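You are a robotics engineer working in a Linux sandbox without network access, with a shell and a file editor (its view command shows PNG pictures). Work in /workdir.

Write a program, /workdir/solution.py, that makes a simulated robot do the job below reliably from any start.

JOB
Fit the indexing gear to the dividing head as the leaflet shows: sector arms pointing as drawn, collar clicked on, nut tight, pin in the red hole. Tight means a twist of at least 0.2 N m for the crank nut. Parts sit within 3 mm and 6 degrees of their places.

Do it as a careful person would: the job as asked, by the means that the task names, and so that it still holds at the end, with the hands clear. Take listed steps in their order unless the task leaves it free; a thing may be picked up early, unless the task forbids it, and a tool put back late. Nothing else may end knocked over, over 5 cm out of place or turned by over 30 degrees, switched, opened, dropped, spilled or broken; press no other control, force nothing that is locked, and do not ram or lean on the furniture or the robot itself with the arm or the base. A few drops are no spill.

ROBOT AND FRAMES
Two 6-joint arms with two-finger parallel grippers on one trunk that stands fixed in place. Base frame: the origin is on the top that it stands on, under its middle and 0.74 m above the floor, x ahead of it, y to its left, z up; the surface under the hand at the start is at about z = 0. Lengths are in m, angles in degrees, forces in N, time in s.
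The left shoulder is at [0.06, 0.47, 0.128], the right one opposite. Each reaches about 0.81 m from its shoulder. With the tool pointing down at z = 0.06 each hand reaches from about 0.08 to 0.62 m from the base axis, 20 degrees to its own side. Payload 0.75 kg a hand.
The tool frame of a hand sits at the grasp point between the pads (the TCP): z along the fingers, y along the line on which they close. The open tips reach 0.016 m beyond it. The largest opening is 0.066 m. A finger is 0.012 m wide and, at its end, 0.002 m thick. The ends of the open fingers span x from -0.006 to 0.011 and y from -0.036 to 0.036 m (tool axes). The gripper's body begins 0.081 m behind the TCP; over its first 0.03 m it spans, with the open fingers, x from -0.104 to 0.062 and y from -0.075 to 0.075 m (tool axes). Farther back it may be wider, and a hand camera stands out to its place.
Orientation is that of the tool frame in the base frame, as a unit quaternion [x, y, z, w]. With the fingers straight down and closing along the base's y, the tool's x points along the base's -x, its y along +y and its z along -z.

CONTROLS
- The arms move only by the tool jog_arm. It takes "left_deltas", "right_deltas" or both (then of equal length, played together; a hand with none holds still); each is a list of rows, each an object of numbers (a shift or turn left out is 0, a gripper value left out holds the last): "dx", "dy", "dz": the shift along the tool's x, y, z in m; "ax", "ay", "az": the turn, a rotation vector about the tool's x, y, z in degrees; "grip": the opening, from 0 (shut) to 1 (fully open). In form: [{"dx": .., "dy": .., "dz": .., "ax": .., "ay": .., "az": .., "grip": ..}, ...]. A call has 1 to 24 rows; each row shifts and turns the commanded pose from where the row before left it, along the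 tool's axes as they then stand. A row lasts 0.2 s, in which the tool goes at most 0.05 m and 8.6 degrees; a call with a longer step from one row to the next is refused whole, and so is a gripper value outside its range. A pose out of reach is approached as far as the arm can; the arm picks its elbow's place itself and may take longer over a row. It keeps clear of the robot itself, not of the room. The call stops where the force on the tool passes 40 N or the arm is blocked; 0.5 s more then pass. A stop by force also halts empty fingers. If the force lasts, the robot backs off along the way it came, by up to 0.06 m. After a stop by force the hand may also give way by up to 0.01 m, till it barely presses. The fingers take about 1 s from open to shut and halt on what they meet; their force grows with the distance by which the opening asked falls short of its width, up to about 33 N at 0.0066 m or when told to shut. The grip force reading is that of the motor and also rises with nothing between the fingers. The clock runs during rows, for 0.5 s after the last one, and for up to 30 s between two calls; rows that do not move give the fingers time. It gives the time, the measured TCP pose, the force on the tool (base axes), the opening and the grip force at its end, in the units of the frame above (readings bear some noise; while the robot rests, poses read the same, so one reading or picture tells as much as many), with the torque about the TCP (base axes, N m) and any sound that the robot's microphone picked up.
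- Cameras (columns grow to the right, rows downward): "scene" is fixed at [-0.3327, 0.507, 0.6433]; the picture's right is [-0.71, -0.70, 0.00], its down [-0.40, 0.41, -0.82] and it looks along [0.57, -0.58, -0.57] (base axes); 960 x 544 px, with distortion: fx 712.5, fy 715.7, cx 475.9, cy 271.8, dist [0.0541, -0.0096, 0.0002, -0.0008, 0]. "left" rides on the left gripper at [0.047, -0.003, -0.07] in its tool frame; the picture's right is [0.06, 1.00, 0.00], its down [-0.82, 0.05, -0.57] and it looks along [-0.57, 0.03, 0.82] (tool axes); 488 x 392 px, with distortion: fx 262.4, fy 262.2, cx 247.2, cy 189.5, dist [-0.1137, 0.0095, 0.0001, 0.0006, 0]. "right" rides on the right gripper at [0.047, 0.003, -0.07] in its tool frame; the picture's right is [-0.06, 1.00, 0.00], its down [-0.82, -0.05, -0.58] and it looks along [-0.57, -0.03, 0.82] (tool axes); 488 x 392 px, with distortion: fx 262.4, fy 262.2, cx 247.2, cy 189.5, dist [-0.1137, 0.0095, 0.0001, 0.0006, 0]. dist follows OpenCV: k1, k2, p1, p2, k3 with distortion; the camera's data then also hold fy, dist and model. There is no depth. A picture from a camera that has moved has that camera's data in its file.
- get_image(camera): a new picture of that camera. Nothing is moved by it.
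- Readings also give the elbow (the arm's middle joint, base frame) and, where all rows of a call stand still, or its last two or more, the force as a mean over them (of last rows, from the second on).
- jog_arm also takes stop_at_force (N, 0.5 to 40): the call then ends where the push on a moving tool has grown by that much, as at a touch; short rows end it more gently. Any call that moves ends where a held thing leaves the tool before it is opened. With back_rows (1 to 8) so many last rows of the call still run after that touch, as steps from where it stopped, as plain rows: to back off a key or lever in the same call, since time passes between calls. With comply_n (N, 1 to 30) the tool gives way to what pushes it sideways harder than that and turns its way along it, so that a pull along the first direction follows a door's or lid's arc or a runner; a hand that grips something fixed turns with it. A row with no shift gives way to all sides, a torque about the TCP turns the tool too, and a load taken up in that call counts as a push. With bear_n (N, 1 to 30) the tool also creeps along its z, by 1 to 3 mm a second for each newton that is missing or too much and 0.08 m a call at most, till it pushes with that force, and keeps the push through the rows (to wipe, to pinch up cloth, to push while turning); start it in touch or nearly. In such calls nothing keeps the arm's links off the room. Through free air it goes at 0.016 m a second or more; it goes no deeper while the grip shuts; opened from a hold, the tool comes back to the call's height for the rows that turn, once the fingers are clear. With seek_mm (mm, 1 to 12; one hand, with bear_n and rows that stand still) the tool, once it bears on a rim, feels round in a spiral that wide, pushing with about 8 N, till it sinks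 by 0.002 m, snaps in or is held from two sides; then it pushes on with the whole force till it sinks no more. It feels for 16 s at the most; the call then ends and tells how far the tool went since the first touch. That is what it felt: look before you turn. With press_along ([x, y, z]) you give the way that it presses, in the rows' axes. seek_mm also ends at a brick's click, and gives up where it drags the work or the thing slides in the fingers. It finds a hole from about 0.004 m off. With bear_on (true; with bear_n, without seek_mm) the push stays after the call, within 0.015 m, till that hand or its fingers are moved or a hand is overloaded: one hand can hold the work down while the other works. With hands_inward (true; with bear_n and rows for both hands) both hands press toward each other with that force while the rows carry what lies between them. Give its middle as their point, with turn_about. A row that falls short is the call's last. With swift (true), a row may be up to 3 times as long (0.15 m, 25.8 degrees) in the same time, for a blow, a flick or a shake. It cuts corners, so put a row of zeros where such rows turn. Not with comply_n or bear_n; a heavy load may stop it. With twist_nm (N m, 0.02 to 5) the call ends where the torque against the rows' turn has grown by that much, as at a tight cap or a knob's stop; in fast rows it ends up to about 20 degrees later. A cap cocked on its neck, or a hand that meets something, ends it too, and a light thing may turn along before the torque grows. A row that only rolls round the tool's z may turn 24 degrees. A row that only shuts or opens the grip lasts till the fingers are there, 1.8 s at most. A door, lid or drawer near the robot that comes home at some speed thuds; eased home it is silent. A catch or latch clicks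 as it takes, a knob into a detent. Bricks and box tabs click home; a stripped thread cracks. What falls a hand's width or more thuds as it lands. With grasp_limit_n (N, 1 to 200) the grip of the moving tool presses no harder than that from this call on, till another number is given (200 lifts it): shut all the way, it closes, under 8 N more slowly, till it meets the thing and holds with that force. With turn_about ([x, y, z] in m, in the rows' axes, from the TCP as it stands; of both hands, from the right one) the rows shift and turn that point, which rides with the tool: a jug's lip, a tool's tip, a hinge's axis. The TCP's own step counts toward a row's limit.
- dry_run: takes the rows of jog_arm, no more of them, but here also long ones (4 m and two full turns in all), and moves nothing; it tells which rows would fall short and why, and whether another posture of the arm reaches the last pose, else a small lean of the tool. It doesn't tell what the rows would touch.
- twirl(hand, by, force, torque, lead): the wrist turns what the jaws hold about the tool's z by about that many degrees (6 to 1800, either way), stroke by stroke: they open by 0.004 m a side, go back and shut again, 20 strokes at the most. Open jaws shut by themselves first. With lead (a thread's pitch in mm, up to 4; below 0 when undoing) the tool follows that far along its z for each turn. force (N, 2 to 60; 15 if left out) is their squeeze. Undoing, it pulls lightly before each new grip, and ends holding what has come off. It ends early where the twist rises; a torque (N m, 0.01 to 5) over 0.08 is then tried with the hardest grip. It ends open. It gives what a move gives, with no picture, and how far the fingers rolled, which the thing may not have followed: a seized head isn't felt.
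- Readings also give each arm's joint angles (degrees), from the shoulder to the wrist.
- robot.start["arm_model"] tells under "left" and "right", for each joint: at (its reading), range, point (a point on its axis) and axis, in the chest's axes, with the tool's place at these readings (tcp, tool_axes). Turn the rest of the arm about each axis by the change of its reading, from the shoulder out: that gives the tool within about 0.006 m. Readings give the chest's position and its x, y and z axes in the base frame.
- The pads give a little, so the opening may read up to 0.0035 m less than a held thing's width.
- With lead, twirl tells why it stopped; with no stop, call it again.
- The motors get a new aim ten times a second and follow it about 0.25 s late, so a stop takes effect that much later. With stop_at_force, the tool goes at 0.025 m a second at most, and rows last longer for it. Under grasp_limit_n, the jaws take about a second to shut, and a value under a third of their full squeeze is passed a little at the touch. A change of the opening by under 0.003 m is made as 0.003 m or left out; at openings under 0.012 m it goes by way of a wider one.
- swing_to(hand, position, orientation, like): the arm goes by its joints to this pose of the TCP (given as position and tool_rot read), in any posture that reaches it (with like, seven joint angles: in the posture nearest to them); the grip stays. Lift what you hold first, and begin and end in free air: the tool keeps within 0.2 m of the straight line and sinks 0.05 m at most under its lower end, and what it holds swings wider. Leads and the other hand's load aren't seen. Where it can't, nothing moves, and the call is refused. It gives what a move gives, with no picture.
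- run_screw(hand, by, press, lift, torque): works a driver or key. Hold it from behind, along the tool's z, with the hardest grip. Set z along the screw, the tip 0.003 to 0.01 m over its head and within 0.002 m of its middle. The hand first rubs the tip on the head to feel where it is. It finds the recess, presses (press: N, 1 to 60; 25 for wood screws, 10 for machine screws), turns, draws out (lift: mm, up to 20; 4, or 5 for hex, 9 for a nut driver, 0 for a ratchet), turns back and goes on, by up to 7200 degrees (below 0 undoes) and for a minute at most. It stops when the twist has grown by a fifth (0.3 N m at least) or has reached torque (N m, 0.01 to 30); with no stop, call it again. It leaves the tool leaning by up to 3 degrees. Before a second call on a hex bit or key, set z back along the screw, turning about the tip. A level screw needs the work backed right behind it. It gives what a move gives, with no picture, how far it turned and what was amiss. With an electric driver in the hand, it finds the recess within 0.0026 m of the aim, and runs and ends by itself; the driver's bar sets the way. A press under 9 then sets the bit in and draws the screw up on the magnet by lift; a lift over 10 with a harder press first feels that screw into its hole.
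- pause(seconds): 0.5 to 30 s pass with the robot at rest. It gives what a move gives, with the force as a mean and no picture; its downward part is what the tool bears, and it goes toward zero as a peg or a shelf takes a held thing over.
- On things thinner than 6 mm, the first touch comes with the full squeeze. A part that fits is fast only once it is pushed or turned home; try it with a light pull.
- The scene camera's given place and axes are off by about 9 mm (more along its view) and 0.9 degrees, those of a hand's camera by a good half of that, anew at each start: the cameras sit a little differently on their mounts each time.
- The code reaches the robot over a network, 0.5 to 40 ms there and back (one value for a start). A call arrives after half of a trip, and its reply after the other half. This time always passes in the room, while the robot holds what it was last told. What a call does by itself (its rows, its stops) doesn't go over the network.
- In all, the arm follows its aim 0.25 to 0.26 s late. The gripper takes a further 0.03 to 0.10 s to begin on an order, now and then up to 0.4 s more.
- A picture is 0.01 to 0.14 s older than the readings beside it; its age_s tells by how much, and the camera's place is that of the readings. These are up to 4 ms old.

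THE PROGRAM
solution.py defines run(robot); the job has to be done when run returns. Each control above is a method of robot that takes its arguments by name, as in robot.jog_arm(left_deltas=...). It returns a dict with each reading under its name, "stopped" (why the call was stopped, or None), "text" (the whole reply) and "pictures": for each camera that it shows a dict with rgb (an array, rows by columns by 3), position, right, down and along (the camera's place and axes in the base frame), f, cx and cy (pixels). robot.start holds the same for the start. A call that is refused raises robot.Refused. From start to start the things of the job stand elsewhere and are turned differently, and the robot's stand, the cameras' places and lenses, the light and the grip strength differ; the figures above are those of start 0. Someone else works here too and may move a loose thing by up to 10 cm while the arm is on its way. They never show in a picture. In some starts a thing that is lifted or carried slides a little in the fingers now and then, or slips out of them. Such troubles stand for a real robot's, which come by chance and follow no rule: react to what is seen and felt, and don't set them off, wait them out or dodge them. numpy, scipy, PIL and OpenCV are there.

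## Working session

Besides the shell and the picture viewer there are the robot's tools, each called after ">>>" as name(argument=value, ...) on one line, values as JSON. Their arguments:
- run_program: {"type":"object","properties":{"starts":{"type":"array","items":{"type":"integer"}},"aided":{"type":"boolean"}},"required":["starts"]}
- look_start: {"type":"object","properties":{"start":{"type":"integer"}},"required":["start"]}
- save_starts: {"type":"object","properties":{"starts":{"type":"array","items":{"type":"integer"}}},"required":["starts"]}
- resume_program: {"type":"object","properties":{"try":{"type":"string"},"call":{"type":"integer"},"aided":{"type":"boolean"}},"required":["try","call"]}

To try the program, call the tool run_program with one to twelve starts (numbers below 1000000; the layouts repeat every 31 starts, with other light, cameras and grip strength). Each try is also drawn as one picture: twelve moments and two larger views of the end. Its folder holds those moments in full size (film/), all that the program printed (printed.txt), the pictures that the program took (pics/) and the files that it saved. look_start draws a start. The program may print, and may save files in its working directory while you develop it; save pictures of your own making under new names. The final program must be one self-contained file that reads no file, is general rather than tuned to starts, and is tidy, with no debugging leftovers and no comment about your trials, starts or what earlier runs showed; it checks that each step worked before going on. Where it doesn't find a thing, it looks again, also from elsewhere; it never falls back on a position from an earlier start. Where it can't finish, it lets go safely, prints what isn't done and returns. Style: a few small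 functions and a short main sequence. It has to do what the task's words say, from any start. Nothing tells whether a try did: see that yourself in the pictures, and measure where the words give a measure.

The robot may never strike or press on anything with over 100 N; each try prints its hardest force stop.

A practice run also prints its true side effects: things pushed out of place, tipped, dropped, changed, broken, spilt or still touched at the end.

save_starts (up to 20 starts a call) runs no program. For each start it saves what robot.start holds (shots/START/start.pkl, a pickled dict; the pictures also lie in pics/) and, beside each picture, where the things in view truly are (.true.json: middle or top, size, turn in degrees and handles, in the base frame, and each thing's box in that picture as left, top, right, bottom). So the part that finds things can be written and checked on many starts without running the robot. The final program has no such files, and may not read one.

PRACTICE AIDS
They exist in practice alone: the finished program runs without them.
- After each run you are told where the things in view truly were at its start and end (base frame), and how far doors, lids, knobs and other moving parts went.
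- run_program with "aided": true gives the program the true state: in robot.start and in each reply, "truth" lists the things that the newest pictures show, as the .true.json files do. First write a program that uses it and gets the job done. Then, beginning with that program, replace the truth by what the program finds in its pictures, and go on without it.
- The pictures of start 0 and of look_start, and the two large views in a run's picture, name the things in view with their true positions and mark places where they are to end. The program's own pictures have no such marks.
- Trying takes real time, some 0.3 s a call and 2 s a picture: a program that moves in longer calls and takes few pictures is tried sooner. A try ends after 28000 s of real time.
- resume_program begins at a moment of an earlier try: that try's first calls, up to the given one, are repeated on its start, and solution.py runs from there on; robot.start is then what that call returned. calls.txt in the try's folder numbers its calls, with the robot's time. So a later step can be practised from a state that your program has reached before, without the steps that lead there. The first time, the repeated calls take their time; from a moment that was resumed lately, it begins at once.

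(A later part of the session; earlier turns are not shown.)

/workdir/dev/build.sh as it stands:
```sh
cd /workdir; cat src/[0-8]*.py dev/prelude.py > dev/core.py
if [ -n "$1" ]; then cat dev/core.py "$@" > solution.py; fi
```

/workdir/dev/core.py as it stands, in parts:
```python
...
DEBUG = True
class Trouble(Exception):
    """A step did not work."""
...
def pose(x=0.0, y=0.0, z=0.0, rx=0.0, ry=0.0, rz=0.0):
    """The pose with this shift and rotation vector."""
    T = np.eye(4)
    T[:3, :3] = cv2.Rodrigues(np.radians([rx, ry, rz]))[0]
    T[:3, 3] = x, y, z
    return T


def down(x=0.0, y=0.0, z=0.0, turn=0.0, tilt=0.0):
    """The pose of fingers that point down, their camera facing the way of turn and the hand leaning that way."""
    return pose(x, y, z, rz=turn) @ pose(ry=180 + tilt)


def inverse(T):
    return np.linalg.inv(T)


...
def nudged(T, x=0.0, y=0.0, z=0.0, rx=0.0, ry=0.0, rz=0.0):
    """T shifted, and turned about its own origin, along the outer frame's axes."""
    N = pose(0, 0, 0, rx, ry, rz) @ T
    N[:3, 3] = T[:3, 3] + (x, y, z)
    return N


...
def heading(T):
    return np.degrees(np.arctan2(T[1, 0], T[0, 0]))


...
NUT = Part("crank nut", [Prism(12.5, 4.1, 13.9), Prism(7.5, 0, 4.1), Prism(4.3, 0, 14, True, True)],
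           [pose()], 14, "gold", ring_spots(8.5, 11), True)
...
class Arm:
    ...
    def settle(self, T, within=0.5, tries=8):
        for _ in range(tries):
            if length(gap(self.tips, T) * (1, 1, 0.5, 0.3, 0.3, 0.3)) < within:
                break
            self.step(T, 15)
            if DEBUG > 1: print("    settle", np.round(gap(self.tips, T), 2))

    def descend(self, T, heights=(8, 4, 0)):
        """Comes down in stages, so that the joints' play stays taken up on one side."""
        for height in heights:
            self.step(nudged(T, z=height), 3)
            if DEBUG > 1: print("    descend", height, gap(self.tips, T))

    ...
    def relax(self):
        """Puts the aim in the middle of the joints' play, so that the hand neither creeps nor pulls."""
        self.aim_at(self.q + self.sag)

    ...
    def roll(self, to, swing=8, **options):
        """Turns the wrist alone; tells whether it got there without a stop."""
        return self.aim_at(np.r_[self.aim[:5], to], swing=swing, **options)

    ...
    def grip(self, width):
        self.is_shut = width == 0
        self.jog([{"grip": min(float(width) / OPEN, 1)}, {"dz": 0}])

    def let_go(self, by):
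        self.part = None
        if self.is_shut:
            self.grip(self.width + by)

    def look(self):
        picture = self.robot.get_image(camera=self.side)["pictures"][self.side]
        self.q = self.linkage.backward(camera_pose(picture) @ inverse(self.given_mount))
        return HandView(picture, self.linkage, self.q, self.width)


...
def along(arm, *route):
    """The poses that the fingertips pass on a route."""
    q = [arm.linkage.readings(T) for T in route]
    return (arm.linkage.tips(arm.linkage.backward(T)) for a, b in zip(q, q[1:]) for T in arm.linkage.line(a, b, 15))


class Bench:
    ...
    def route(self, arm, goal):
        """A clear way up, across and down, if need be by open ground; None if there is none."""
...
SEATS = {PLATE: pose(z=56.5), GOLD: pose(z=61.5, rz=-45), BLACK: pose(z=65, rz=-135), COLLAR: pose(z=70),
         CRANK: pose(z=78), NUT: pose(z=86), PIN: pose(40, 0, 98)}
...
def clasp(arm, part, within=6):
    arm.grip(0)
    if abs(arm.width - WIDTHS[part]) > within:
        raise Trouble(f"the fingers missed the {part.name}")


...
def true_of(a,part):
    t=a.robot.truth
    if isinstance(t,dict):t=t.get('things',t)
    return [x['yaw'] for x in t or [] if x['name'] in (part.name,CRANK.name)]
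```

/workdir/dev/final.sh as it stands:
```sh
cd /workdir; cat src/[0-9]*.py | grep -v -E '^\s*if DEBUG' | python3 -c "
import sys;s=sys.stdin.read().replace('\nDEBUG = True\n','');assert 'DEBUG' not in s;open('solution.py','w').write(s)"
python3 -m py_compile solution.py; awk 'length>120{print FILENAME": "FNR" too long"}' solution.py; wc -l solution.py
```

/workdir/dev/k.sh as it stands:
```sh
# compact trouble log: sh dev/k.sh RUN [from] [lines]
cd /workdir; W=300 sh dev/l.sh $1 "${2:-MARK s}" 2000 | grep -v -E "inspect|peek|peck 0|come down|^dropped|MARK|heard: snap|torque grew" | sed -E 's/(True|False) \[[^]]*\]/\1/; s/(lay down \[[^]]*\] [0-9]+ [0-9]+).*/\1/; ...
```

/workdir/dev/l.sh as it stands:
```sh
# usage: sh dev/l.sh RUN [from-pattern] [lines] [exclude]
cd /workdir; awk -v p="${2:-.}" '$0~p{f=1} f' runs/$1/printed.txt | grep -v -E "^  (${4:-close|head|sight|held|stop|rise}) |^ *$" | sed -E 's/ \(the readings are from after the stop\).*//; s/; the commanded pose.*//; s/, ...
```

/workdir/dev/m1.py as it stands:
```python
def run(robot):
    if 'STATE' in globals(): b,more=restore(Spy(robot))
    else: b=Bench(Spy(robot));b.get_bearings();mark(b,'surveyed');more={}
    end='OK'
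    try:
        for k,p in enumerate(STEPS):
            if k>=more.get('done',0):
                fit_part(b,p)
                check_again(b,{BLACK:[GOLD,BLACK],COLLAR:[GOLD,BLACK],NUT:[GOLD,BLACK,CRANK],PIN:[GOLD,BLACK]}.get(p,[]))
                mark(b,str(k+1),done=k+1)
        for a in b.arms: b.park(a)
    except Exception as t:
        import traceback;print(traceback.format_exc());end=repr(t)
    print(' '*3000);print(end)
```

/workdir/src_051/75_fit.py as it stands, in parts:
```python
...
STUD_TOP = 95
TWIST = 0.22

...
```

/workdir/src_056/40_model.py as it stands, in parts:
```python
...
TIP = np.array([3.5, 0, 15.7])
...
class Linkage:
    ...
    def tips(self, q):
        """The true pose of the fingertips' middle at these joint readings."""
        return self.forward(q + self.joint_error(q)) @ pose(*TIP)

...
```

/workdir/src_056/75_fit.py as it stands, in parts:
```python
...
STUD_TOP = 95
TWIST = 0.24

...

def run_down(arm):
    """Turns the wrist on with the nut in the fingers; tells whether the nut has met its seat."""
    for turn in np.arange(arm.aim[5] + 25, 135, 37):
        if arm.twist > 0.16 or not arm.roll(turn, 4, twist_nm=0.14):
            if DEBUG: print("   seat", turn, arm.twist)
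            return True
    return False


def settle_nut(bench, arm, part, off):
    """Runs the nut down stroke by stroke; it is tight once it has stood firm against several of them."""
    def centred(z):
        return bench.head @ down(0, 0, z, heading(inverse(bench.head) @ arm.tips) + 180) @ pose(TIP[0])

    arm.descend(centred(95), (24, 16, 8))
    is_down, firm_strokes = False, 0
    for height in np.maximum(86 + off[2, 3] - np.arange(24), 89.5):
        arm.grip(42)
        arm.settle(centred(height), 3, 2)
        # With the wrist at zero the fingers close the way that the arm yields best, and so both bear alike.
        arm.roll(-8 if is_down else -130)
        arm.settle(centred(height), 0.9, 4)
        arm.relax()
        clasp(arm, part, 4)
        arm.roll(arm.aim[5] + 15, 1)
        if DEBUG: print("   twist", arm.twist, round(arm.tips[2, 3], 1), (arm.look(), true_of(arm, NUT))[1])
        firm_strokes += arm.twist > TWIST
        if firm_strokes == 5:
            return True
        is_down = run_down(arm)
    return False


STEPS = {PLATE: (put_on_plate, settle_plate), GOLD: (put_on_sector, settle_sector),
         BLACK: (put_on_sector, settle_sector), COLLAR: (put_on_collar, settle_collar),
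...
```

```bash
cd /workdir
cat > /tmp/e.py <<'E'
s=open('src/75_fit.py').read()
a=s.index('def run_down(arm):');b=s.index('STEPS = {')
s=s[:a]+'''def run_down(arm):
    """Turns the wrist on with the nut in the fingers, but only till the twist rises."""
    for turn in range(-90, 135, 37):
        if arm.twist > 0.16 or not arm.roll(turn, 4, twist_nm=0.14):
            if DEBUG: print("   seat", turn, arm.twist)
            break


def settle_nut(bench, arm, part, off):
    """Runs the nut down stroke by stroke; it is tight once it has stood firm against five of them."""
    def centred(z):
        return bench.head @ down(0, 0, z, heading(inverse(bench.head) @ arm.tips) + 180) @ pose(TIP[0])

    arm.descend(centred(95), (24, 16, 8))
    firm_strokes = 0
    for height in np.maximum(86 + off[2, 3] - np.arange(26), 89.5):
        arm.grip(42)
        arm.settle(centred(height), 3, 2)
        arm.roll(-130)
        arm.settle(centred(height), 0.9, 4)
        arm.relax()
        clasp(arm, part, 4)
        arm.roll(arm.aim[5] + 15, 1)
        if DEBUG: print("   twist", arm.twist, round(arm.tips[2, 3], 1), (arm.look(), true_of(arm, NUT))[1])
        firm_strokes += arm.twist > TWIST
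        if firm_strokes == 5:
            return True
        if not firm_strokes:
            run_down(arm)
    return False


'''+s[b:]
s=s.replace('TWIST = 0.24','TWIST = 0.22')
open('src/75_fit.py','w').write(s)
E
./py /tmp/e.py; sh dev/build.sh; W=170 sh dev/l.sh 056_start101 "MARK 6" 24 "close|head|stop|rise"; cat src/40_model.py | head -120
```

```text
MARK 6 630
take index pin right True [109. 14.8 118.6 -16.5 72.8 156.5] 28 36.7
 held [-0.4 1.2 0.1 0.6 -0.2 1.2] 0.72 14.3
 held [ 0.1 0.1 0. -0.4 -0.1 0.2] 0.83 14.3
 sight 62
 peck 0 21 [-0.9 0.1 20. ]
 peck 1 21 [-0.5 0.2 20. ]
 peck 2 21 [-1. -0.7 19.5]
 peck 3 21 [-0.8 0.5 19.7]
 peck 4 21 [-0.4 0.3 20.2]
 peck 5 21 [ 1.5 -0. 20.8]
 peck 6 21 [-0.7 -0. 19.6]
 peck 7 21 [-0.8 -1.1 18.3]
 peck 0 4.5 [-1.9 0. 2. ]
 peek 63 [-0.5,-1.5,2.2,-0.4,-0.2,-105] [([0.189,-0.03,0.086],-100,1,[0.06,0.113])]
 inspect index pin [64,65] [-0.6,-0.2,0.3,0.1,-0,-0] 0.92    cra(190,-8,82|-92,0) pin(189,-30,83|-103,0)  nut(190,10,93|134,0)
 inspect gold [66,67] [-0.5,-0.2,0,-0,-0,-0.2] 0.83    cra(190,-8,82|-92,0) pin(189,-30,83|-103,0)  nut(190,10,93|134,0)
 inspect black [68,69] [0.1,-0.1,0,0,-0,-0.1] 0.67    cra(190,-8,82|-92,0) pin(189,-30,83|-103,0)  nut(190,10,93|134,0)
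MARK 7 742
OK
# ---------------------------------------------------------------- the arms' true geometry

SHOULDER, UPPER_ARM, FOREARM, HAND, OPEN = np.array([60, 470, 128]), (59.5, 0, 300), 300, 199.7, 66
TIP = np.array([3.5, 0, 15.7])
FINGER = np.array([(16.2, 19.7, -24), (8.36, 1.53, 16), (8.36, 0.07, 16), (-1.32, -0.08, 15.3), (-16, 4.1, -24.7)])


class Fingers:
    """The contour that the hand's camera sees of its fingers at an opening, from the middle of their tips."""
    hole = rim_only = True

    def __init__(self, width):
        self.lines = [(FINGER + (0, width / 2, 0)) * (1, side, 1) - TIP for side in (-1, 1)]

    def edges(self, eye):
        return np.array([np.r_[a + (b - a) * t, (b - a) / length(b - a)] for line in self.lines
                         for a, b, end in ((line[1], line[0], 0.5), (line[2], line[3], 0.9), (line[3], line[4], 0.5))
                         for t in np.linspace(0.1, end, 14)])

    def uncovered(self, view):
        """Marks the pixels that the fingers leave clear; the view's pose is given from the tips' middle."""
        clear = np.ones_like(view.clear)
        for line in self.lines:
            corners = view.pixels(line)
            corners[[0, -1]] += 4 * (corners[[0, -1]] - corners[[1, -2]])
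            cv2.fillPoly(clear, [np.int32(corners)], 0)
        return cv2.erode(clear, np.ones((9, 9)), borderValue=0)


class Linkage:
    """An arm's kinematics, with the errors of its joint readings and of its camera's mount."""

    def __init__(self, shoulder, mount):
        self.shoulder, self.mount = shoulder, mount
        self.errors = np.zeros(15)

    def forward(self, q):
        return (pose(*self.shoulder, rz=q[0]) @ pose(ry=q[1]) @ pose(*UPPER_ARM, ry=q[2]) @ pose(z=FOREARM, rz=q[3])
                @ pose(ry=q[4]) @ pose(z=HAND, rz=q[5]))

    def backward(self, T):
        wrist, upper = carry(T, (0, 0, -HAND)) - self.shoulder, length(UPPER_ARM)
        bend = np.arccos(np.clip((wrist @ wrist - upper ** 2 - FOREARM ** 2) / (2 * upper * FOREARM), -1, 1))
        kink = np.arctan2(UPPER_ARM[0], UPPER_ARM[2])
        lift = np.arctan2(length(wrist[:2]), wrist[2]) - np.angle(upper + FOREARM * np.exp(1j * bend))
        q = np.degrees([np.arctan2(wrist[1], wrist[0]), lift - kink, bend + kink])
        R = (pose(rz=q[0]) @ pose(ry=q[1] + q[2]))[:3, :3].T @ T[:3, :3]
        return np.r_[q, np.degrees(np.arctan2([R[1, 2], length(R[:2, 2]), R[2, 1]], [R[0, 2], R[2, 2], -R[2, 0]]))]

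    def elbow(self, q):
        return carry(pose(*self.shoulder, rz=q[0]) @ pose(ry=q[1]), (0, 0, UPPER_ARM[2]))

    def joint_error(self, q):
        return self.errors[:6] + np.r_[self.errors[6:9] * (q[:3] - (-0.15 * self.shoulder[1], 0, 95)) / 57, 0, 0, 0]

    def tips(self, q):
        """The true pose of the fingertips' middle at these joint readings."""
        return self.forward(q + self.joint_error(q)) @ pose(*TIP)

    def readings(self, T):
        q = self.backward(T @ pose(*-TIP))
        return q - self.joint_error(q)

    def camera(self, q):
        return self.tips(q) @ pose(*self.errors[9:]) @ self.mount

    def play(self, q):
        reach = length((self.forward(q)[:3, 3] - self.shoulder)[:2])
        return np.array([0.1, 0.35 + reach / 750, 0.42, 0.17, 0.2, 0.15])

    def line(self, start, end, pace, swing=8):
        """Tool poses along a straight line between two postures, which turn as the joints do."""
        A, B = self.forward(start), self.forward(end)
        count = int(max(length(gap(A, B)[:3]) / pace, lean(inverse(A) @ B) / 3)) + 2
        while True:
            way = np.array([self.forward(q) for q in np.linspace(start, end, count)])
            way[:, :3, 3] = np.linspace(A[:3, 3], B[:3, 3], count)
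            if (way[1:, :3, :3] * way[:-1, :3, :3]).sum((1, 2)).min() > 1 + 2 * np.cos(np.radians(swing)):
                return way
            count += count // 4 + 1


class HandView(View):
    """A picture from a hand's camera, placed by its arm's joint readings."""

    def __init__(self, picture, linkage, q, width):
        super().__init__(picture, linkage.mount)
        self.picture, self.linkage, self.q = picture, linkage, q
        self.clear = Fingers(width).uncovered(self)
        self.T = linkage.camera(q)


def bare_bench(view):
    """The bench from above: for each point its pixel, its brightness and whether it is seen to be bare."""
    pixels, weight = top_view(view, BENCH, 0)
    colour = cv2.GaussianBlur(np.float32(sample(view.rgb, pixels) / view.white), (0, 0), 1)
    grey = colour.mean(2) + 0.02
    bare = (weight > 0) & (grey > 0.5) & (np.ptp(colour, axis=2) < 0.3 * grey)
    return pixels, grey, cv2.erode(np.float32(bare), np.ones((7, 7)))


def bare_spots(views):
    """Places on the bench that are bare for some way round."""
    free = cv2.erode(sum(bare_bench(view)[2] for view in views), np.ones((95, 95)), borderValue=0)
    return np.argwhere(free[::30, ::30]) * 30 + BENCH[::2]


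def bench_marks(view):
    """Features of the bench's mottle: their places on the bench, their rays and their descriptors."""
    pixels, grey, bare = bare_bench(view)
    shade = cv2.GaussianBlur(np.log(grey) * bare, (0, 0), 5) / (cv2.GaussianBlur(bare, (0, 0), 5) + 1e-6)
    mottle = np.log(grey) - shade
    marks, descriptors = cv2.SIFT_create(2000, contrastThreshold=0.02).detectAndCompute(
        np.uint8(np.clip(128 + 1500 * mottle * bare, 0, 255)), np.uint8(cv2.erode(bare, np.ones((7, 7)))))
    if len(marks) < 10:
        return None
    places = np.array([mark.pt for mark in marks])
    return places, view.rays(sample(np.float32(pixels), places[None])[0]), descriptors
```

```bash
cd /workdir && for s in 63 58; do echo == $s; W=150 sh dev/k.sh 051_start$s "MARK s" 200 | awk '/DROP (plate|crank)/{p=1} /take (gold|nut)/{p=0} p' | head -24; done
```

```text
== 63
DROP plate [206. 96.] 42
 found plate [3] ([109,237,17],17,6) [([0.1,0.245,0.003],13,179)
 found plate [4,5] ([98,245,0],12,0) [([0.1,0.245,0.003],13,179)
take plate left False 0 37.9
 hand over 4.8 [9,10]
 lay down [ 82.2 -93.8 21.9] 28 62
 found plate [11,12] ([85,-95,-1],-150,0) [([0.088,-0.096,0.003],-150,0)
 found plate [13,14] ([85,-95,-0],-150,0) [([0.088,-0.096,0.003],-150,0)
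take plate right True 0 24.7
DROP crank [ 340. -261.] 25
 [1225 jog_arm] heard: thud
 found crank [151,152] ([310,-239,-0],5,0) [([0.354,-0.254,0.132],29,25)
 found crank [153,154] ([311,-239,0],5,0) [([0.354,-0.254,0.132],29,25)
take crank right False 0 14.3
 lay down [ 350. -300. 0.] 0 0
take crank right True 0 37.6
== 58
DROP plate [153. 203.] 40
 [74 jog_arm] heard: thud
 found plate [3] None [([0.125,0.327,0.016],-87,17)
the plate was not found
 found plate [4] None [([0.125,0.327,0.016],-87,17)
the plate was not found
 found plate [5] None [([0.125,0.327,0.016],-87,17)
the plate was not found
 found plate [6,7] ([129,327,14],-56,17) [([0.125,0.327,0.016],-87,17)
 found plate [8,9] ([129,327,14],1,17) [([0.125,0.327,0.016],-87,17)
take plate left False 3 9.4
 lay down [260. 150. 0.] 0 18
take plate left True 0 37.6
DROP crank [258. 6.] 41
 [956 jog_arm] heard: thud
 found crank [97,98] ([249,-30,0],-9,0) [([0.263,-0.034,0.004],-8,0)
 found crank [99,100] ([249,-30,-0],-8,0) [([0.263,-0.034,0.004],-8,0)
take crank right False 20 7.3
 lay down [ 260. -210. 0.] 0 20
take crank right True 0 18.7
```

```bash
cd /workdir && sh dev/build.sh dev/m1.py; cat > dev/sum.sh <<'E'
cd /workdir; for r in runs/$1*; do echo "== ${r#runs/} firm: $(grep -E '^   twist' $r/printed.txt | awk '$2>0.15{p=1} p{printf "%s ",$2}')"; W=130 sh dev/k.sh ${r#runs/} "MARK s" 300 | grep -v -E "twist|seat|True|left the tool|found .* \(\[|^OK|peck [12] |lay down .* 7.5\] 90|take pin .* False" | head -${2:-14}; done
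E
```

```text
(no output)
```

>>> run_program(starts=[124,125,126,127,128,129,130,131,132,133], aided=true)

```text
start 124: the program ran to its end; ended at 1270 s after 701 calls; force stops 0; side effects: none; picture: runs/058_start124/film.png
truly, at the start (base frame, m): index plate middle [0.275, 0.201, 0.027], turned -17.0 degrees; gold sector arm middle [0.323, -0.137, 0.022], turned -106.0 degrees; black sector arm middle [0.301, -0.214, 0.022], turned -106.0 degrees; index crank middle [0.345, 0.005, 0.004], turned 87.0 degrees; index pin middle [0.107, -0.005, 0.008], turned -148.0 degrees; spring collar middle [0.175, 0.25, 0.004], turned 20.0 degrees; crank nut middle [0.08, 0.123, 0.007], turned -113.0 degrees; disc rest middle [0.275, 0.201, 0.012], turned -52.0 degrees; leaflet middle [0.522, 0.043, 0.133], turned -88.0 degrees; arm rest middle [0.313, -0.172, 0.008], turned -106.0 degrees; pin block middle [0.11, -0.3, 0.015], turned -90.0 degrees
truly, at the end (base frame, m): index plate middle [0.19, 0.01, 0.059], turned -90.0 degrees; gold sector arm middle [0.181, 0.0, 0.067], turned -134.0 degrees; black sector arm middle [0.18, 0.019, 0.071], turned 136.0 degrees; index crank middle [0.19, -0.008, 0.082], turned -90.0 degrees; index pin middle [0.19, -0.03, 0.083], turned 119.0 degrees; spring collar middle [0.19, 0.01, 0.074], turned -6.0 degrees; crank nut middle [0.19, 0.01, 0.093], turned -118.0 degrees; disc rest middle [0.275, 0.201, 0.012], turned -52.0 degrees; pin block middle [0.11, -0.3, 0.015], turned -90.0 degrees; arm rest middle [0.317, -0.168, 0.008], turned -106.0 degrees; leaflet middle [0.522, 0.043, 0.133], turned -88.0 degrees
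                                                                                                                                                                                                                                                                                                                                                                                                                                                                                                                                                                                                                                                                                                                                                                                                                                                                                                                                                                                                                                                                                                                                                                                                                                                                                                                                                                                                                                                                                                                                                                                                                                                                                                                                                                                                                                                                                                                                                                                                                                                                                                                                                                                                                                                                                                                                                                                                                                                                                                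                                                                                                
OK

start 125: the program ran to its end; ended at 1321 s after 737 calls; force stops 0; side effects: none; picture: runs/058_start125/film.png
truly, at the start (base frame, m): index plate middle [0.209, 0.21, 0.027], turned -93.0 degrees; gold sector arm middle [0.283, -0.129, 0.022], turned -91.0 degrees; black sector arm middle [0.282, -0.209, 0.022], turned -91.0 degrees; index crank middle [0.203, -0.369, 0.004], turned -28.0 degrees; index pin middle [0.304, -0.029, 0.008], turned -44.0 degrees; spring collar middle [0.23, 0.32, 0.004], turned -86.0 degrees; crank nut middle [0.275, 0.04, 0.007], turned -145.0 degrees; leaflet middle [0.467, 0.041, 0.133], turned -88.0 degrees; arm rest middle [0.282, -0.166, 0.008], turned -91.0 degrees; disc rest middle [0.209, 0.21, 0.012], turned -128.0 degrees; pin block middle [0.11, -0.3, 0.015], turned -90.0 degrees
truly, at the end (base frame, m): index plate middle [0.19, 0.01, 0.059], turned -89.0 degrees; gold sector arm middle [0.18, 0.0, 0.067], turned -135.0 degrees; black sector arm middle [0.181, 0.02, 0.071], turned 135.0 degrees; index crank middle [0.19, -0.008, 0.082], turned -89.0 degrees; index pin middle [0.191, -0.03, 0.083], turned -86.0 degrees; spring collar middle [0.19, 0.01, 0.074], turned 170.0 degrees; crank nut middle [0.19, 0.01, 0.093], turned 101.0 degrees; pin block middle [0.11, -0.3, 0.015], turned -90.0 degrees; disc rest middle [0.209, 0.21, 0.012], turned -128.0 degrees; arm rest middle [0.285, -0.163, 0.008], turned -91.0 degrees; leaflet middle [0.467, 0.041, 0.133], turned -88.0 degrees
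                                                                                                                                                                                                                                                                                                                                                                                                                                                                                                                                                                                                                                                                                                                                                                                                                                                                                                                                                                                                                                                                                                                                                                                                                                                                                                                                                                                                                                                                                                                                                                                                                                                                                                                                                                                                                                                                                                                                                                                                                                                                                                                                                                                                                                                                                                                                                                                                                                                                                                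                                                                                                
OK

start 126: the program ran to its end; ended at 1349 s after 767 calls; force stops 0; side effects: none; picture: runs/058_start126/film.png
truly, at the start (base frame, m): index plate middle [0.232, 0.265, 0.027], turned -37.0 degrees; gold sector arm middle [0.234, -0.213, 0.022], turned -100.0 degrees; black sector arm middle [0.221, -0.291, 0.022], turned -100.0 degrees; index crank middle [0.312, -0.211, 0.004], turned 44.0 degrees; index pin middle [0.175, -0.124, 0.008], turned -12.0 degrees; spring collar middle [0.262, 0.158, 0.004], turned 105.0 degrees; crank nut middle [0.176, 0.118, 0.007], turned 48.0 degrees; leaflet middle [0.477, -0.011, 0.133], turned -96.0 degrees; arm rest middle [0.228, -0.248, 0.008], turned -100.0 degrees; disc rest middle [0.232, 0.265, 0.012], turned -72.0 degrees; pin block middle [0.11, -0.3, 0.015], turned -90.0 degrees
truly, at the end (base frame, m): index plate middle [0.19, 0.01, 0.059], turned -90.0 degrees; gold sector arm middle [0.18, 0.0, 0.067], turned -135.0 degrees; black sector arm middle [0.18, 0.019, 0.071], turned 135.0 degrees; index crank middle [0.19, -0.008, 0.082], turned -91.0 degrees; index pin middle [0.19, -0.03, 0.083], turned -92.0 degrees; spring collar middle [0.19, 0.01, 0.074], turned 74.0 degrees; crank nut middle [0.19, 0.01, 0.093], turned 71.0 degrees; disc rest middle [0.232, 0.265, 0.012], turned -72.0 degrees; arm rest middle [0.231, -0.246, 0.008], turned -99.0 degrees; pin block middle [0.11, -0.3, 0.015], turned -90.0 degrees
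                                                                                                                                                                                                                                                                                                                                                                                                                                                                                                                                                                                                                                                                                                                                                                                                                                                                                                                                                                                                                                                                                                                                                                                                                                                                                                                                                                                                                                                                                                                                                                                                                                                                                                                                                                                                                                                                                                                                                                                                                                                                                                                                                                                                                                                                                                                                                                                                                                                                                                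                                                                                                
OK

start 127: the program ran to its end; ended at 1253 s after 692 calls; force stops 0; side effects: none; picture: runs/058_start127/film.png
truly, at the start (base frame, m): index plate middle [0.236, 0.185, 0.027], turned -71.0 degrees; gold sector arm middle [0.268, -0.123, 0.022], turned -57.0 degrees; black sector arm middle [0.311, -0.191, 0.022], turned -57.0 degrees; index crank middle [0.292, -0.002, 0.004], turned -163.0 degrees; index pin middle [0.274, -0.35, 0.008], turned -40.0 degrees; spring collar middle [0.228, 0.351, 0.004], turned -49.0 degrees; crank nut middle [0.159, 0.298, 0.007], turned -55.0 degrees; leaflet middle [0.469, -0.098, 0.133], turned -93.0 degrees; arm rest middle [0.287, -0.154, 0.008], turned -57.0 degrees; disc rest middle [0.236, 0.185, 0.012], turned -106.0 degrees; pin block middle [0.11, -0.3, 0.015], turned -90.0 degrees
truly, at the end (base frame, m): index plate middle [0.19, 0.01, 0.059], turned -90.0 degrees; gold sector arm middle [0.181, 0.0, 0.067], turned -135.0 degrees; black sector arm middle [0.18, 0.019, 0.071], turned 135.0 degrees; index crank middle [0.19, -0.008, 0.082], turned -90.0 degrees; index pin middle [0.19, -0.03, 0.083], turned -104.0 degrees; spring collar middle [0.19, 0.01, 0.074], turned -106.0 degrees; crank nut middle [0.19, 0.01, 0.093], turned -94.0 degrees; pin block middle [0.11, -0.3, 0.015], turned -90.0 degrees; disc rest middle [0.236, 0.185, 0.012], turned -106.0 degrees; arm rest middle [0.284, -0.153, 0.008], turned -58.0 degrees; leaflet middle [0.469, -0.098, 0.133], turned -93.0 degrees
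                                                                                                                                                                                                                                                                                                                                                                                                                                                                                                                                                                                                                                                                                                                                                                                                                                                                                                                                                                                                                                                                                                                                                                                                                                                                                                                                                                                                                                                                                                                                                                                                                                                                                                                                                                                                                                                                                                                                                                                                                                                                                                                                                                                                                                                                                                                                                                                                                                                                                                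                                                                                                
OK

start 128: the program ran to its end; ended at 1206 s after 672 calls; force stops 0; side effects: none; picture: runs/058_start128/film.png
truly, at the start (base frame, m): index plate middle [0.314, 0.237, 0.027], turned -79.0 degrees; gold sector arm middle [0.291, -0.232, 0.022], turned -70.0 degrees; black sector arm middle [0.319, -0.307, 0.022], turned -70.0 degrees; index crank middle [0.078, -0.108, 0.004], turned -99.0 degrees; index pin middle [0.214, -0.167, 0.008], turned 141.0 degrees; spring collar middle [0.359, 0.08, 0.004], turned 15.0 degrees; crank nut middle [0.048, 0.165, 0.007], turned -54.0 degrees; leaflet middle [0.505, 0.073, 0.133], turned -88.0 degrees; disc rest middle [0.314, 0.237, 0.012], turned -114.0 degrees; arm rest middle [0.304, -0.266, 0.008], turned -70.0 degrees; pin block middle [0.11, -0.3, 0.015], turned -90.0 degrees
truly, at the end (base frame, m): index plate middle [0.19, 0.01, 0.059], turned -90.0 degrees; gold sector arm middle [0.18, 0.001, 0.067], turned -136.0 degrees; black sector arm middle [0.18, 0.019, 0.071], turned 135.0 degrees; index crank middle [0.19, -0.008, 0.082], turned -90.0 degrees; index pin middle [0.19, -0.03, 0.083], turned -103.0 degrees; spring collar middle [0.19, 0.01, 0.074], turned -29.0 degrees; crank nut middle [0.19, 0.01, 0.093], turned -43.0 degrees; arm rest middle [0.305, -0.264, 0.008], turned -69.0 degrees; disc rest middle [0.314, 0.237, 0.012], turned -114.0 degrees; pin block middle [0.11, -0.3, 0.015], turned -90.0 degrees; leaflet middle [0.505, 0.073, 0.133], turned -88.0 degrees
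                                                                                                                                                                                                                                                                                                                                                                                                                                                                                                                                                                                                                                                                                                                                                                                                                                                                                                                                                                                                                                                                                                                                                                                                                                                                                                                                                                                                                                                                                                                                                                                                                                                                                                                                                                                                                                                                                                                                                                                                                                                                                                                                                                                                                                                                                                                                                                                                                                                                                                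                                                                                                
OK

start 129: the program ran to its end; ended at 1181 s after 665 calls; force stops 0; side effects: none; picture: runs/058_start129/film.png
truly, at the start (base frame, m): index plate middle [0.292, 0.233, 0.027], turned -68.0 degrees; gold sector arm middle [0.308, -0.167, 0.022], turned -123.0 degrees; black sector arm middle [0.264, -0.234, 0.022], turned -123.0 degrees; index crank middle [0.199, 0.139, 0.004], turned -108.0 degrees; index pin middle [0.001, -0.29, 0.008], turned 164.0 degrees; spring collar middle [0.052, 0.191, 0.004], turned -13.0 degrees; crank nut middle [0.136, 0.308, 0.007], turned 136.0 degrees; disc rest middle [0.292, 0.233, 0.012], turned -103.0 degrees; leaflet middle [0.471, -0.006, 0.133], turned -90.0 degrees; arm rest middle [0.288, -0.198, 0.008], turned -123.0 degrees; pin block middle [0.11, -0.3, 0.015], turned -90.0 degrees
truly, at the end (base frame, m): index plate middle [0.19, 0.01, 0.059], turned -90.0 degrees; gold sector arm middle [0.181, 0.0, 0.067], turned -134.0 degrees; black sector arm middle [0.18, 0.019, 0.071], turned 135.0 degrees; index crank middle [0.19, -0.008, 0.082], turned -90.0 degrees; index pin middle [0.19, -0.03, 0.083], turned -104.0 degrees; spring collar middle [0.19, 0.01, 0.074], turned -11.0 degrees; crank nut middle [0.19, 0.01, 0.093], turned 70.0 degrees; disc rest middle [0.292, 0.233, 0.012], turned -103.0 degrees; pin block middle [0.11, -0.3, 0.015], turned -90.0 degrees; arm rest middle [0.288, -0.198, 0.008], turned -123.0 degrees
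                                                                                                                                                                                                                                                                                                                                                                                                                                                                                                                                                                                                                                                                                                                                                                                                                                                                                                                                                                                                                                                                                                                                                                                                                                                                                                                                                                                                                                                                                                                                                                                                                                                                                                                                                                                                                                                                                                                                                                                                                                                                                                                                                                                                                                                                                                                                                                                                                                                                                                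                                                                                                
OK

start 130: the program ran to its end; ended at 1224 s after 671 calls; force stops 0; side effects: none; picture: runs/058_start130/film.png
truly, at the start (base frame, m): index plate middle [0.275, 0.133, 0.027], turned -76.0 degrees; gold sector arm middle [0.197, -0.203, 0.022], turned -81.0 degrees; black sector arm middle [0.209, -0.282, 0.022], turned -81.0 degrees; index crank middle [0.091, -0.081, 0.004], turned 105.0 degrees; index pin middle [0.061, -0.167, 0.008], turned -38.0 degrees; spring collar middle [0.165, 0.215, 0.004], turned -91.0 degrees; crank nut middle [0.132, 0.272, 0.007], turned 67.0 degrees; disc rest middle [0.275, 0.133, 0.012], turned -111.0 degrees; leaflet middle [0.515, -0.021, 0.133], turned -92.0 degrees; arm rest middle [0.203, -0.239, 0.008], turned -81.0 degrees; pin block middle [0.11, -0.3, 0.015], turned -90.0 degrees
truly, at the end (base frame, m): index plate middle [0.19, 0.01, 0.059], turned -90.0 degrees; gold sector arm middle [0.181, 0.0, 0.067], turned -135.0 degrees; black sector arm middle [0.18, 0.02, 0.071], turned 136.0 degrees; index crank middle [0.19, -0.008, 0.082], turned -91.0 degrees; index pin middle [0.189, -0.03, 0.083], turned -104.0 degrees; spring collar middle [0.19, 0.01, 0.074], turned -122.0 degrees; crank nut middle [0.19, 0.01, 0.093], turned 47.0 degrees; arm rest middle [0.204, -0.241, 0.008], turned -80.0 degrees; pin block middle [0.11, -0.3, 0.015], turned -90.0 degrees; disc rest middle [0.275, 0.133, 0.012], turned -111.0 degrees
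                                                                                                                                                                                                                                                                                                                                                                                                                                                                                                                                                                                                                                                                                                                                                                                                                                                                                                                                                                                                                                                                                                                                                                                                                                                                                                                                                                                                                                                                                                                                                                                                                                                                                                                                                                                                                                                                                                                                                                                                                                                                                                                                                                                                                                                                                                                                                                                                                                                                                                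                                                                                                
OK

start 131: the program ran to its end; ended at 1662 s after 924 calls; force stops 0; side effects: none; picture: runs/058_start131/film.png
truly, at the start (base frame, m): index plate middle [0.212, 0.227, 0.027], turned -87.0 degrees; gold sector arm middle [0.18, -0.12, 0.022], turned -76.0 degrees; black sector arm middle [0.2, -0.197, 0.022], turned -76.0 degrees; index crank middle [0.265, 0.093, 0.004], turned 123.0 degrees; index pin middle [0.044, -0.238, 0.008], turned -167.0 degrees; spring collar middle [0.301, 0.258, 0.004], turned 173.0 degrees; crank nut middle [0.037, 0.226, 0.007], turned 108.0 degrees; leaflet middle [0.472, 0.022, 0.133], turned -81.0 degrees; arm rest middle [0.189, -0.155, 0.008], turned -76.0 degrees; disc rest middle [0.212, 0.227, 0.012], turned -122.0 degrees; pin block middle [0.11, -0.3, 0.015], turned -90.0 degrees
truly, at the end (base frame, m): index plate middle [0.19, 0.01, 0.059], turned -91.0 degrees; gold sector arm middle [0.181, 0.0, 0.067], turned -135.0 degrees; black sector arm middle [0.18, 0.019, 0.071], turned 136.0 degrees; index crank middle [0.19, -0.008, 0.082], turned -91.0 degrees; index pin middle [0.19, -0.03, 0.083], turned -29.0 degrees; spring collar middle [0.19, 0.01, 0.074], turned 134.0 degrees; crank nut middle [0.19, 0.01, 0.093], turned 114.0 degrees; disc rest middle [0.212, 0.227, 0.012], turned -122.0 degrees; pin block middle [0.11, -0.3, 0.015], turned -90.0 degrees; arm rest middle [0.19, -0.152, 0.008], turned -75.0 degrees; leaflet middle [0.472, 0.022, 0.133], turned -81.0 degrees
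                                                                                                                                                                                                                                                                                                                                                                                                                                                                                                                                                                                                                                                                                                                                                                                                                                                                                                                                                                                                                                                                                                                                                                                                                                                                                                                                                                                                                                                                                                                                                                                                                                                                                                                                                                                                                                                                                                                                                                                                                                                                                                                                                                                                                                                                                                                                                                                                                                                                                                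                                                                                                
OK

start 132: the program ran to its end; ended at 1186 s after 647 calls; force stops 0; side effects: none; picture: runs/058_start132/film.png
truly, at the start (base frame, m): index plate middle [0.235, 0.274, 0.027], turned -75.0 degrees; gold sector arm middle [0.256, -0.215, 0.022], turned -123.0 degrees; black sector arm middle [0.213, -0.283, 0.022], turned -123.0 degrees; index crank middle [0.225, 0.144, 0.004], turned -42.0 degrees; index pin middle [0.028, -0.201, 0.008], turned -125.0 degrees; spring collar middle [0.292, -0.031, 0.004], turned -92.0 degrees; crank nut middle [0.036, 0.21, 0.007], turned 127.0 degrees; leaflet middle [0.499, 0.084, 0.133], turned -94.0 degrees; disc rest middle [0.235, 0.274, 0.012], turned -110.0 degrees; arm rest middle [0.237, -0.246, 0.008], turned -123.0 degrees; pin block middle [0.11, -0.3, 0.015], turned -90.0 degrees
truly, at the end (base frame, m): index plate middle [0.19, 0.01, 0.059], turned -90.0 degrees; gold sector arm middle [0.181, 0.0, 0.067], turned -135.0 degrees; black sector arm middle [0.181, 0.019, 0.071], turned 135.0 degrees; index crank middle [0.19, -0.008, 0.082], turned -90.0 degrees; index pin middle [0.19, -0.03, 0.083], turned 119.0 degrees; spring collar middle [0.19, 0.01, 0.074], turned 5.0 degrees; crank nut middle [0.19, 0.01, 0.093], turned 78.0 degrees; disc rest middle [0.235, 0.274, 0.012], turned -110.0 degrees; arm rest middle [0.237, -0.244, 0.008], turned -123.0 degrees; pin block middle [0.11, -0.3, 0.015], turned -90.0 degrees; leaflet middle [0.499, 0.084, 0.133], turned -94.0 degrees
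                                                                                                                                                                                                                                                                                                                                                                                                                                                                                                                                                                                                                                                                                                                                                                                                                                                                                                                                                                                                                                                                                                                                                                                                                                                                                                                                                                                                                                                                                                                                                                                                                                                                                                                                                                                                                                                                                                                                                                                                                                                                                                                                                                                                                                                                                                                                                                                                                                                                                                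                                                                                                
OK

start 133: the program ran to its end; ended at 1350 s after 730 calls; force stops 0; side effects: none; picture: runs/058_start133/film.png
truly, at the start (base frame, m): index plate middle [0.212, 0.176, 0.027], turned -24.0 degrees; gold sector arm middle [0.322, -0.207, 0.022], turned -115.0 degrees; black sector arm middle [0.288, -0.28, 0.022], turned -115.0 degrees; index crank middle [0.118, -0.178, 0.004], turned 20.0 degrees; index pin middle [0.083, -0.106, 0.008], turned 101.0 degrees; spring collar middle [0.118, 0.187, 0.004], turned 87.0 degrees; crank nut middle [0.057, 0.09, 0.007], turned 48.0 degrees; leaflet middle [0.406, 0.098, 0.133], turned -90.0 degrees; arm rest middle [0.306, -0.24, 0.008], turned -115.0 degrees; disc rest middle [0.212, 0.176, 0.012], turned -59.0 degrees; pin block middle [0.11, -0.3, 0.015], turned -90.0 degrees
truly, at the end (base frame, m): index plate middle [0.19, 0.01, 0.059], turned -89.0 degrees; gold sector arm middle [0.18, 0.0, 0.067], turned -135.0 degrees; black sector arm middle [0.18, 0.019, 0.071], turned 135.0 degrees; index crank middle [0.19, -0.008, 0.082], turned -89.0 degrees; index pin middle [0.191, -0.03, 0.083], turned -132.0 degrees; spring collar middle [0.19, 0.01, 0.074], turned 76.0 degrees; crank nut middle [0.19, 0.01, 0.093], turned 40.0 degrees; arm rest middle [0.309, -0.237, 0.008], turned -114.0 degrees; pin block middle [0.11, -0.3, 0.015], turned -90.0 degrees; disc rest middle [0.212, 0.176, 0.012], turned -59.0 degrees; leaflet middle [0.406, 0.098, 0.133], turned -90.0 degrees
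                                                                                                                                                                                                                                                                                                                                                                                                                                                                                                                                                                                                                                                                                                                                                                                                                                                                                                                                                                                                                                                                                                                                                                                                                                                                                                                                                                                                                                                                                                                                                                                                                                                                                                                                                                                                                                                                                                                                                                                                                                                                                                                                                                                                                                                                                                                                                                                                                                                                                                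                                                                                                
OK
```

```bash
cd /workdir && sh dev/final.sh; sh dev/sum.sh 058
```

```text
1453 solution.py
== 058_start124 firm: 0.33 0.29 0.39 0.33 0.31 
 slid 71 [ 1.9 1.2 -2.1 0.6 -1.7 -0.2] 0.42 0.72
== 058_start125 firm: 0.35 0.29 0.27 0.27 0.23 
the collar is not where it was
take crank right False 9 19.3
 lay down [ 350. -300. 0.] 0 9
== 058_start126 firm: 0.19 0.2 0.19 0.19 0.22 0.27 0.21 0.25 0.21 0.25 0.28 0.27 
take crank right False 0 18.8
 lay down [ 380. -330. 0.] 0 0
== 058_start127 firm: 0.24 0.3 0.26 0.28 0.25 
== 058_start128 firm: 0.23 0.23 0.27 0.27 0.24 
== 058_start129 firm: 0.18 0.2 0.19 0.26 0.24 0.2 0.26 0.36 0.25 
== 058_start130 firm: 0.27 0.31 0.35 0.33 0.3 
 slid 3 [ 0. 0. 0. 0. 0. -0.] 0.6 0.61
== 058_start131 firm: 0.18 0.17 0.25 0.22 0.22 0.21 0.24 0.3 0.23 0.27 
the black slipped out of the fingers
take black right False 9 6.8
 lay down [ 80. -120. 0.] 0 9
take crank left False 9 13.8
 lay down [ 80. 120. 0.] 0 9
the pin slipped out of the fingers
the pin slipped out of the fingers
== 058_start132 firm: 0.29 0.28 0.28 0.34 0.37 
== 058_start133 firm: 0.22 0.29 0.25 0.24 0.28 0.26 
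the nut is not where it was
```

```bash
cd /workdir && cp -r src src_058; cat > dev/drop2.py <<'E'
_bo=bring_over;_done=set()
def bring_over(b,a,*x,**k):
    p=a.part
    if p not in _done:
        _done.add(p);r=np.random.default_rng(int(abs(a.tips[0,3]*1e4)))
        def go(arm,goal):
            del b.go
            way=list(along(a,*b.route(a,goal)));over=nudged(goal,*(b.head@SEATS[p]-goal@a.held)[:2,3])
            way+=list(along(a,goal,over))
            T=way[int(r.uniform(0.45,1)*len(way))]
            b.go(a,T);print('DROP',p.name,np.round((T@a.held)[:3,3]));a.let_go(8);a.grip(0)
            raise Trouble('dropped')
        b.go=go
    try: return _bo(b,a,*x,**k)
    finally: b.__dict__.pop('go',None)
E
sh dev/build.sh dev/drop2.py dev/m1.py
```

```text
(no output)
```

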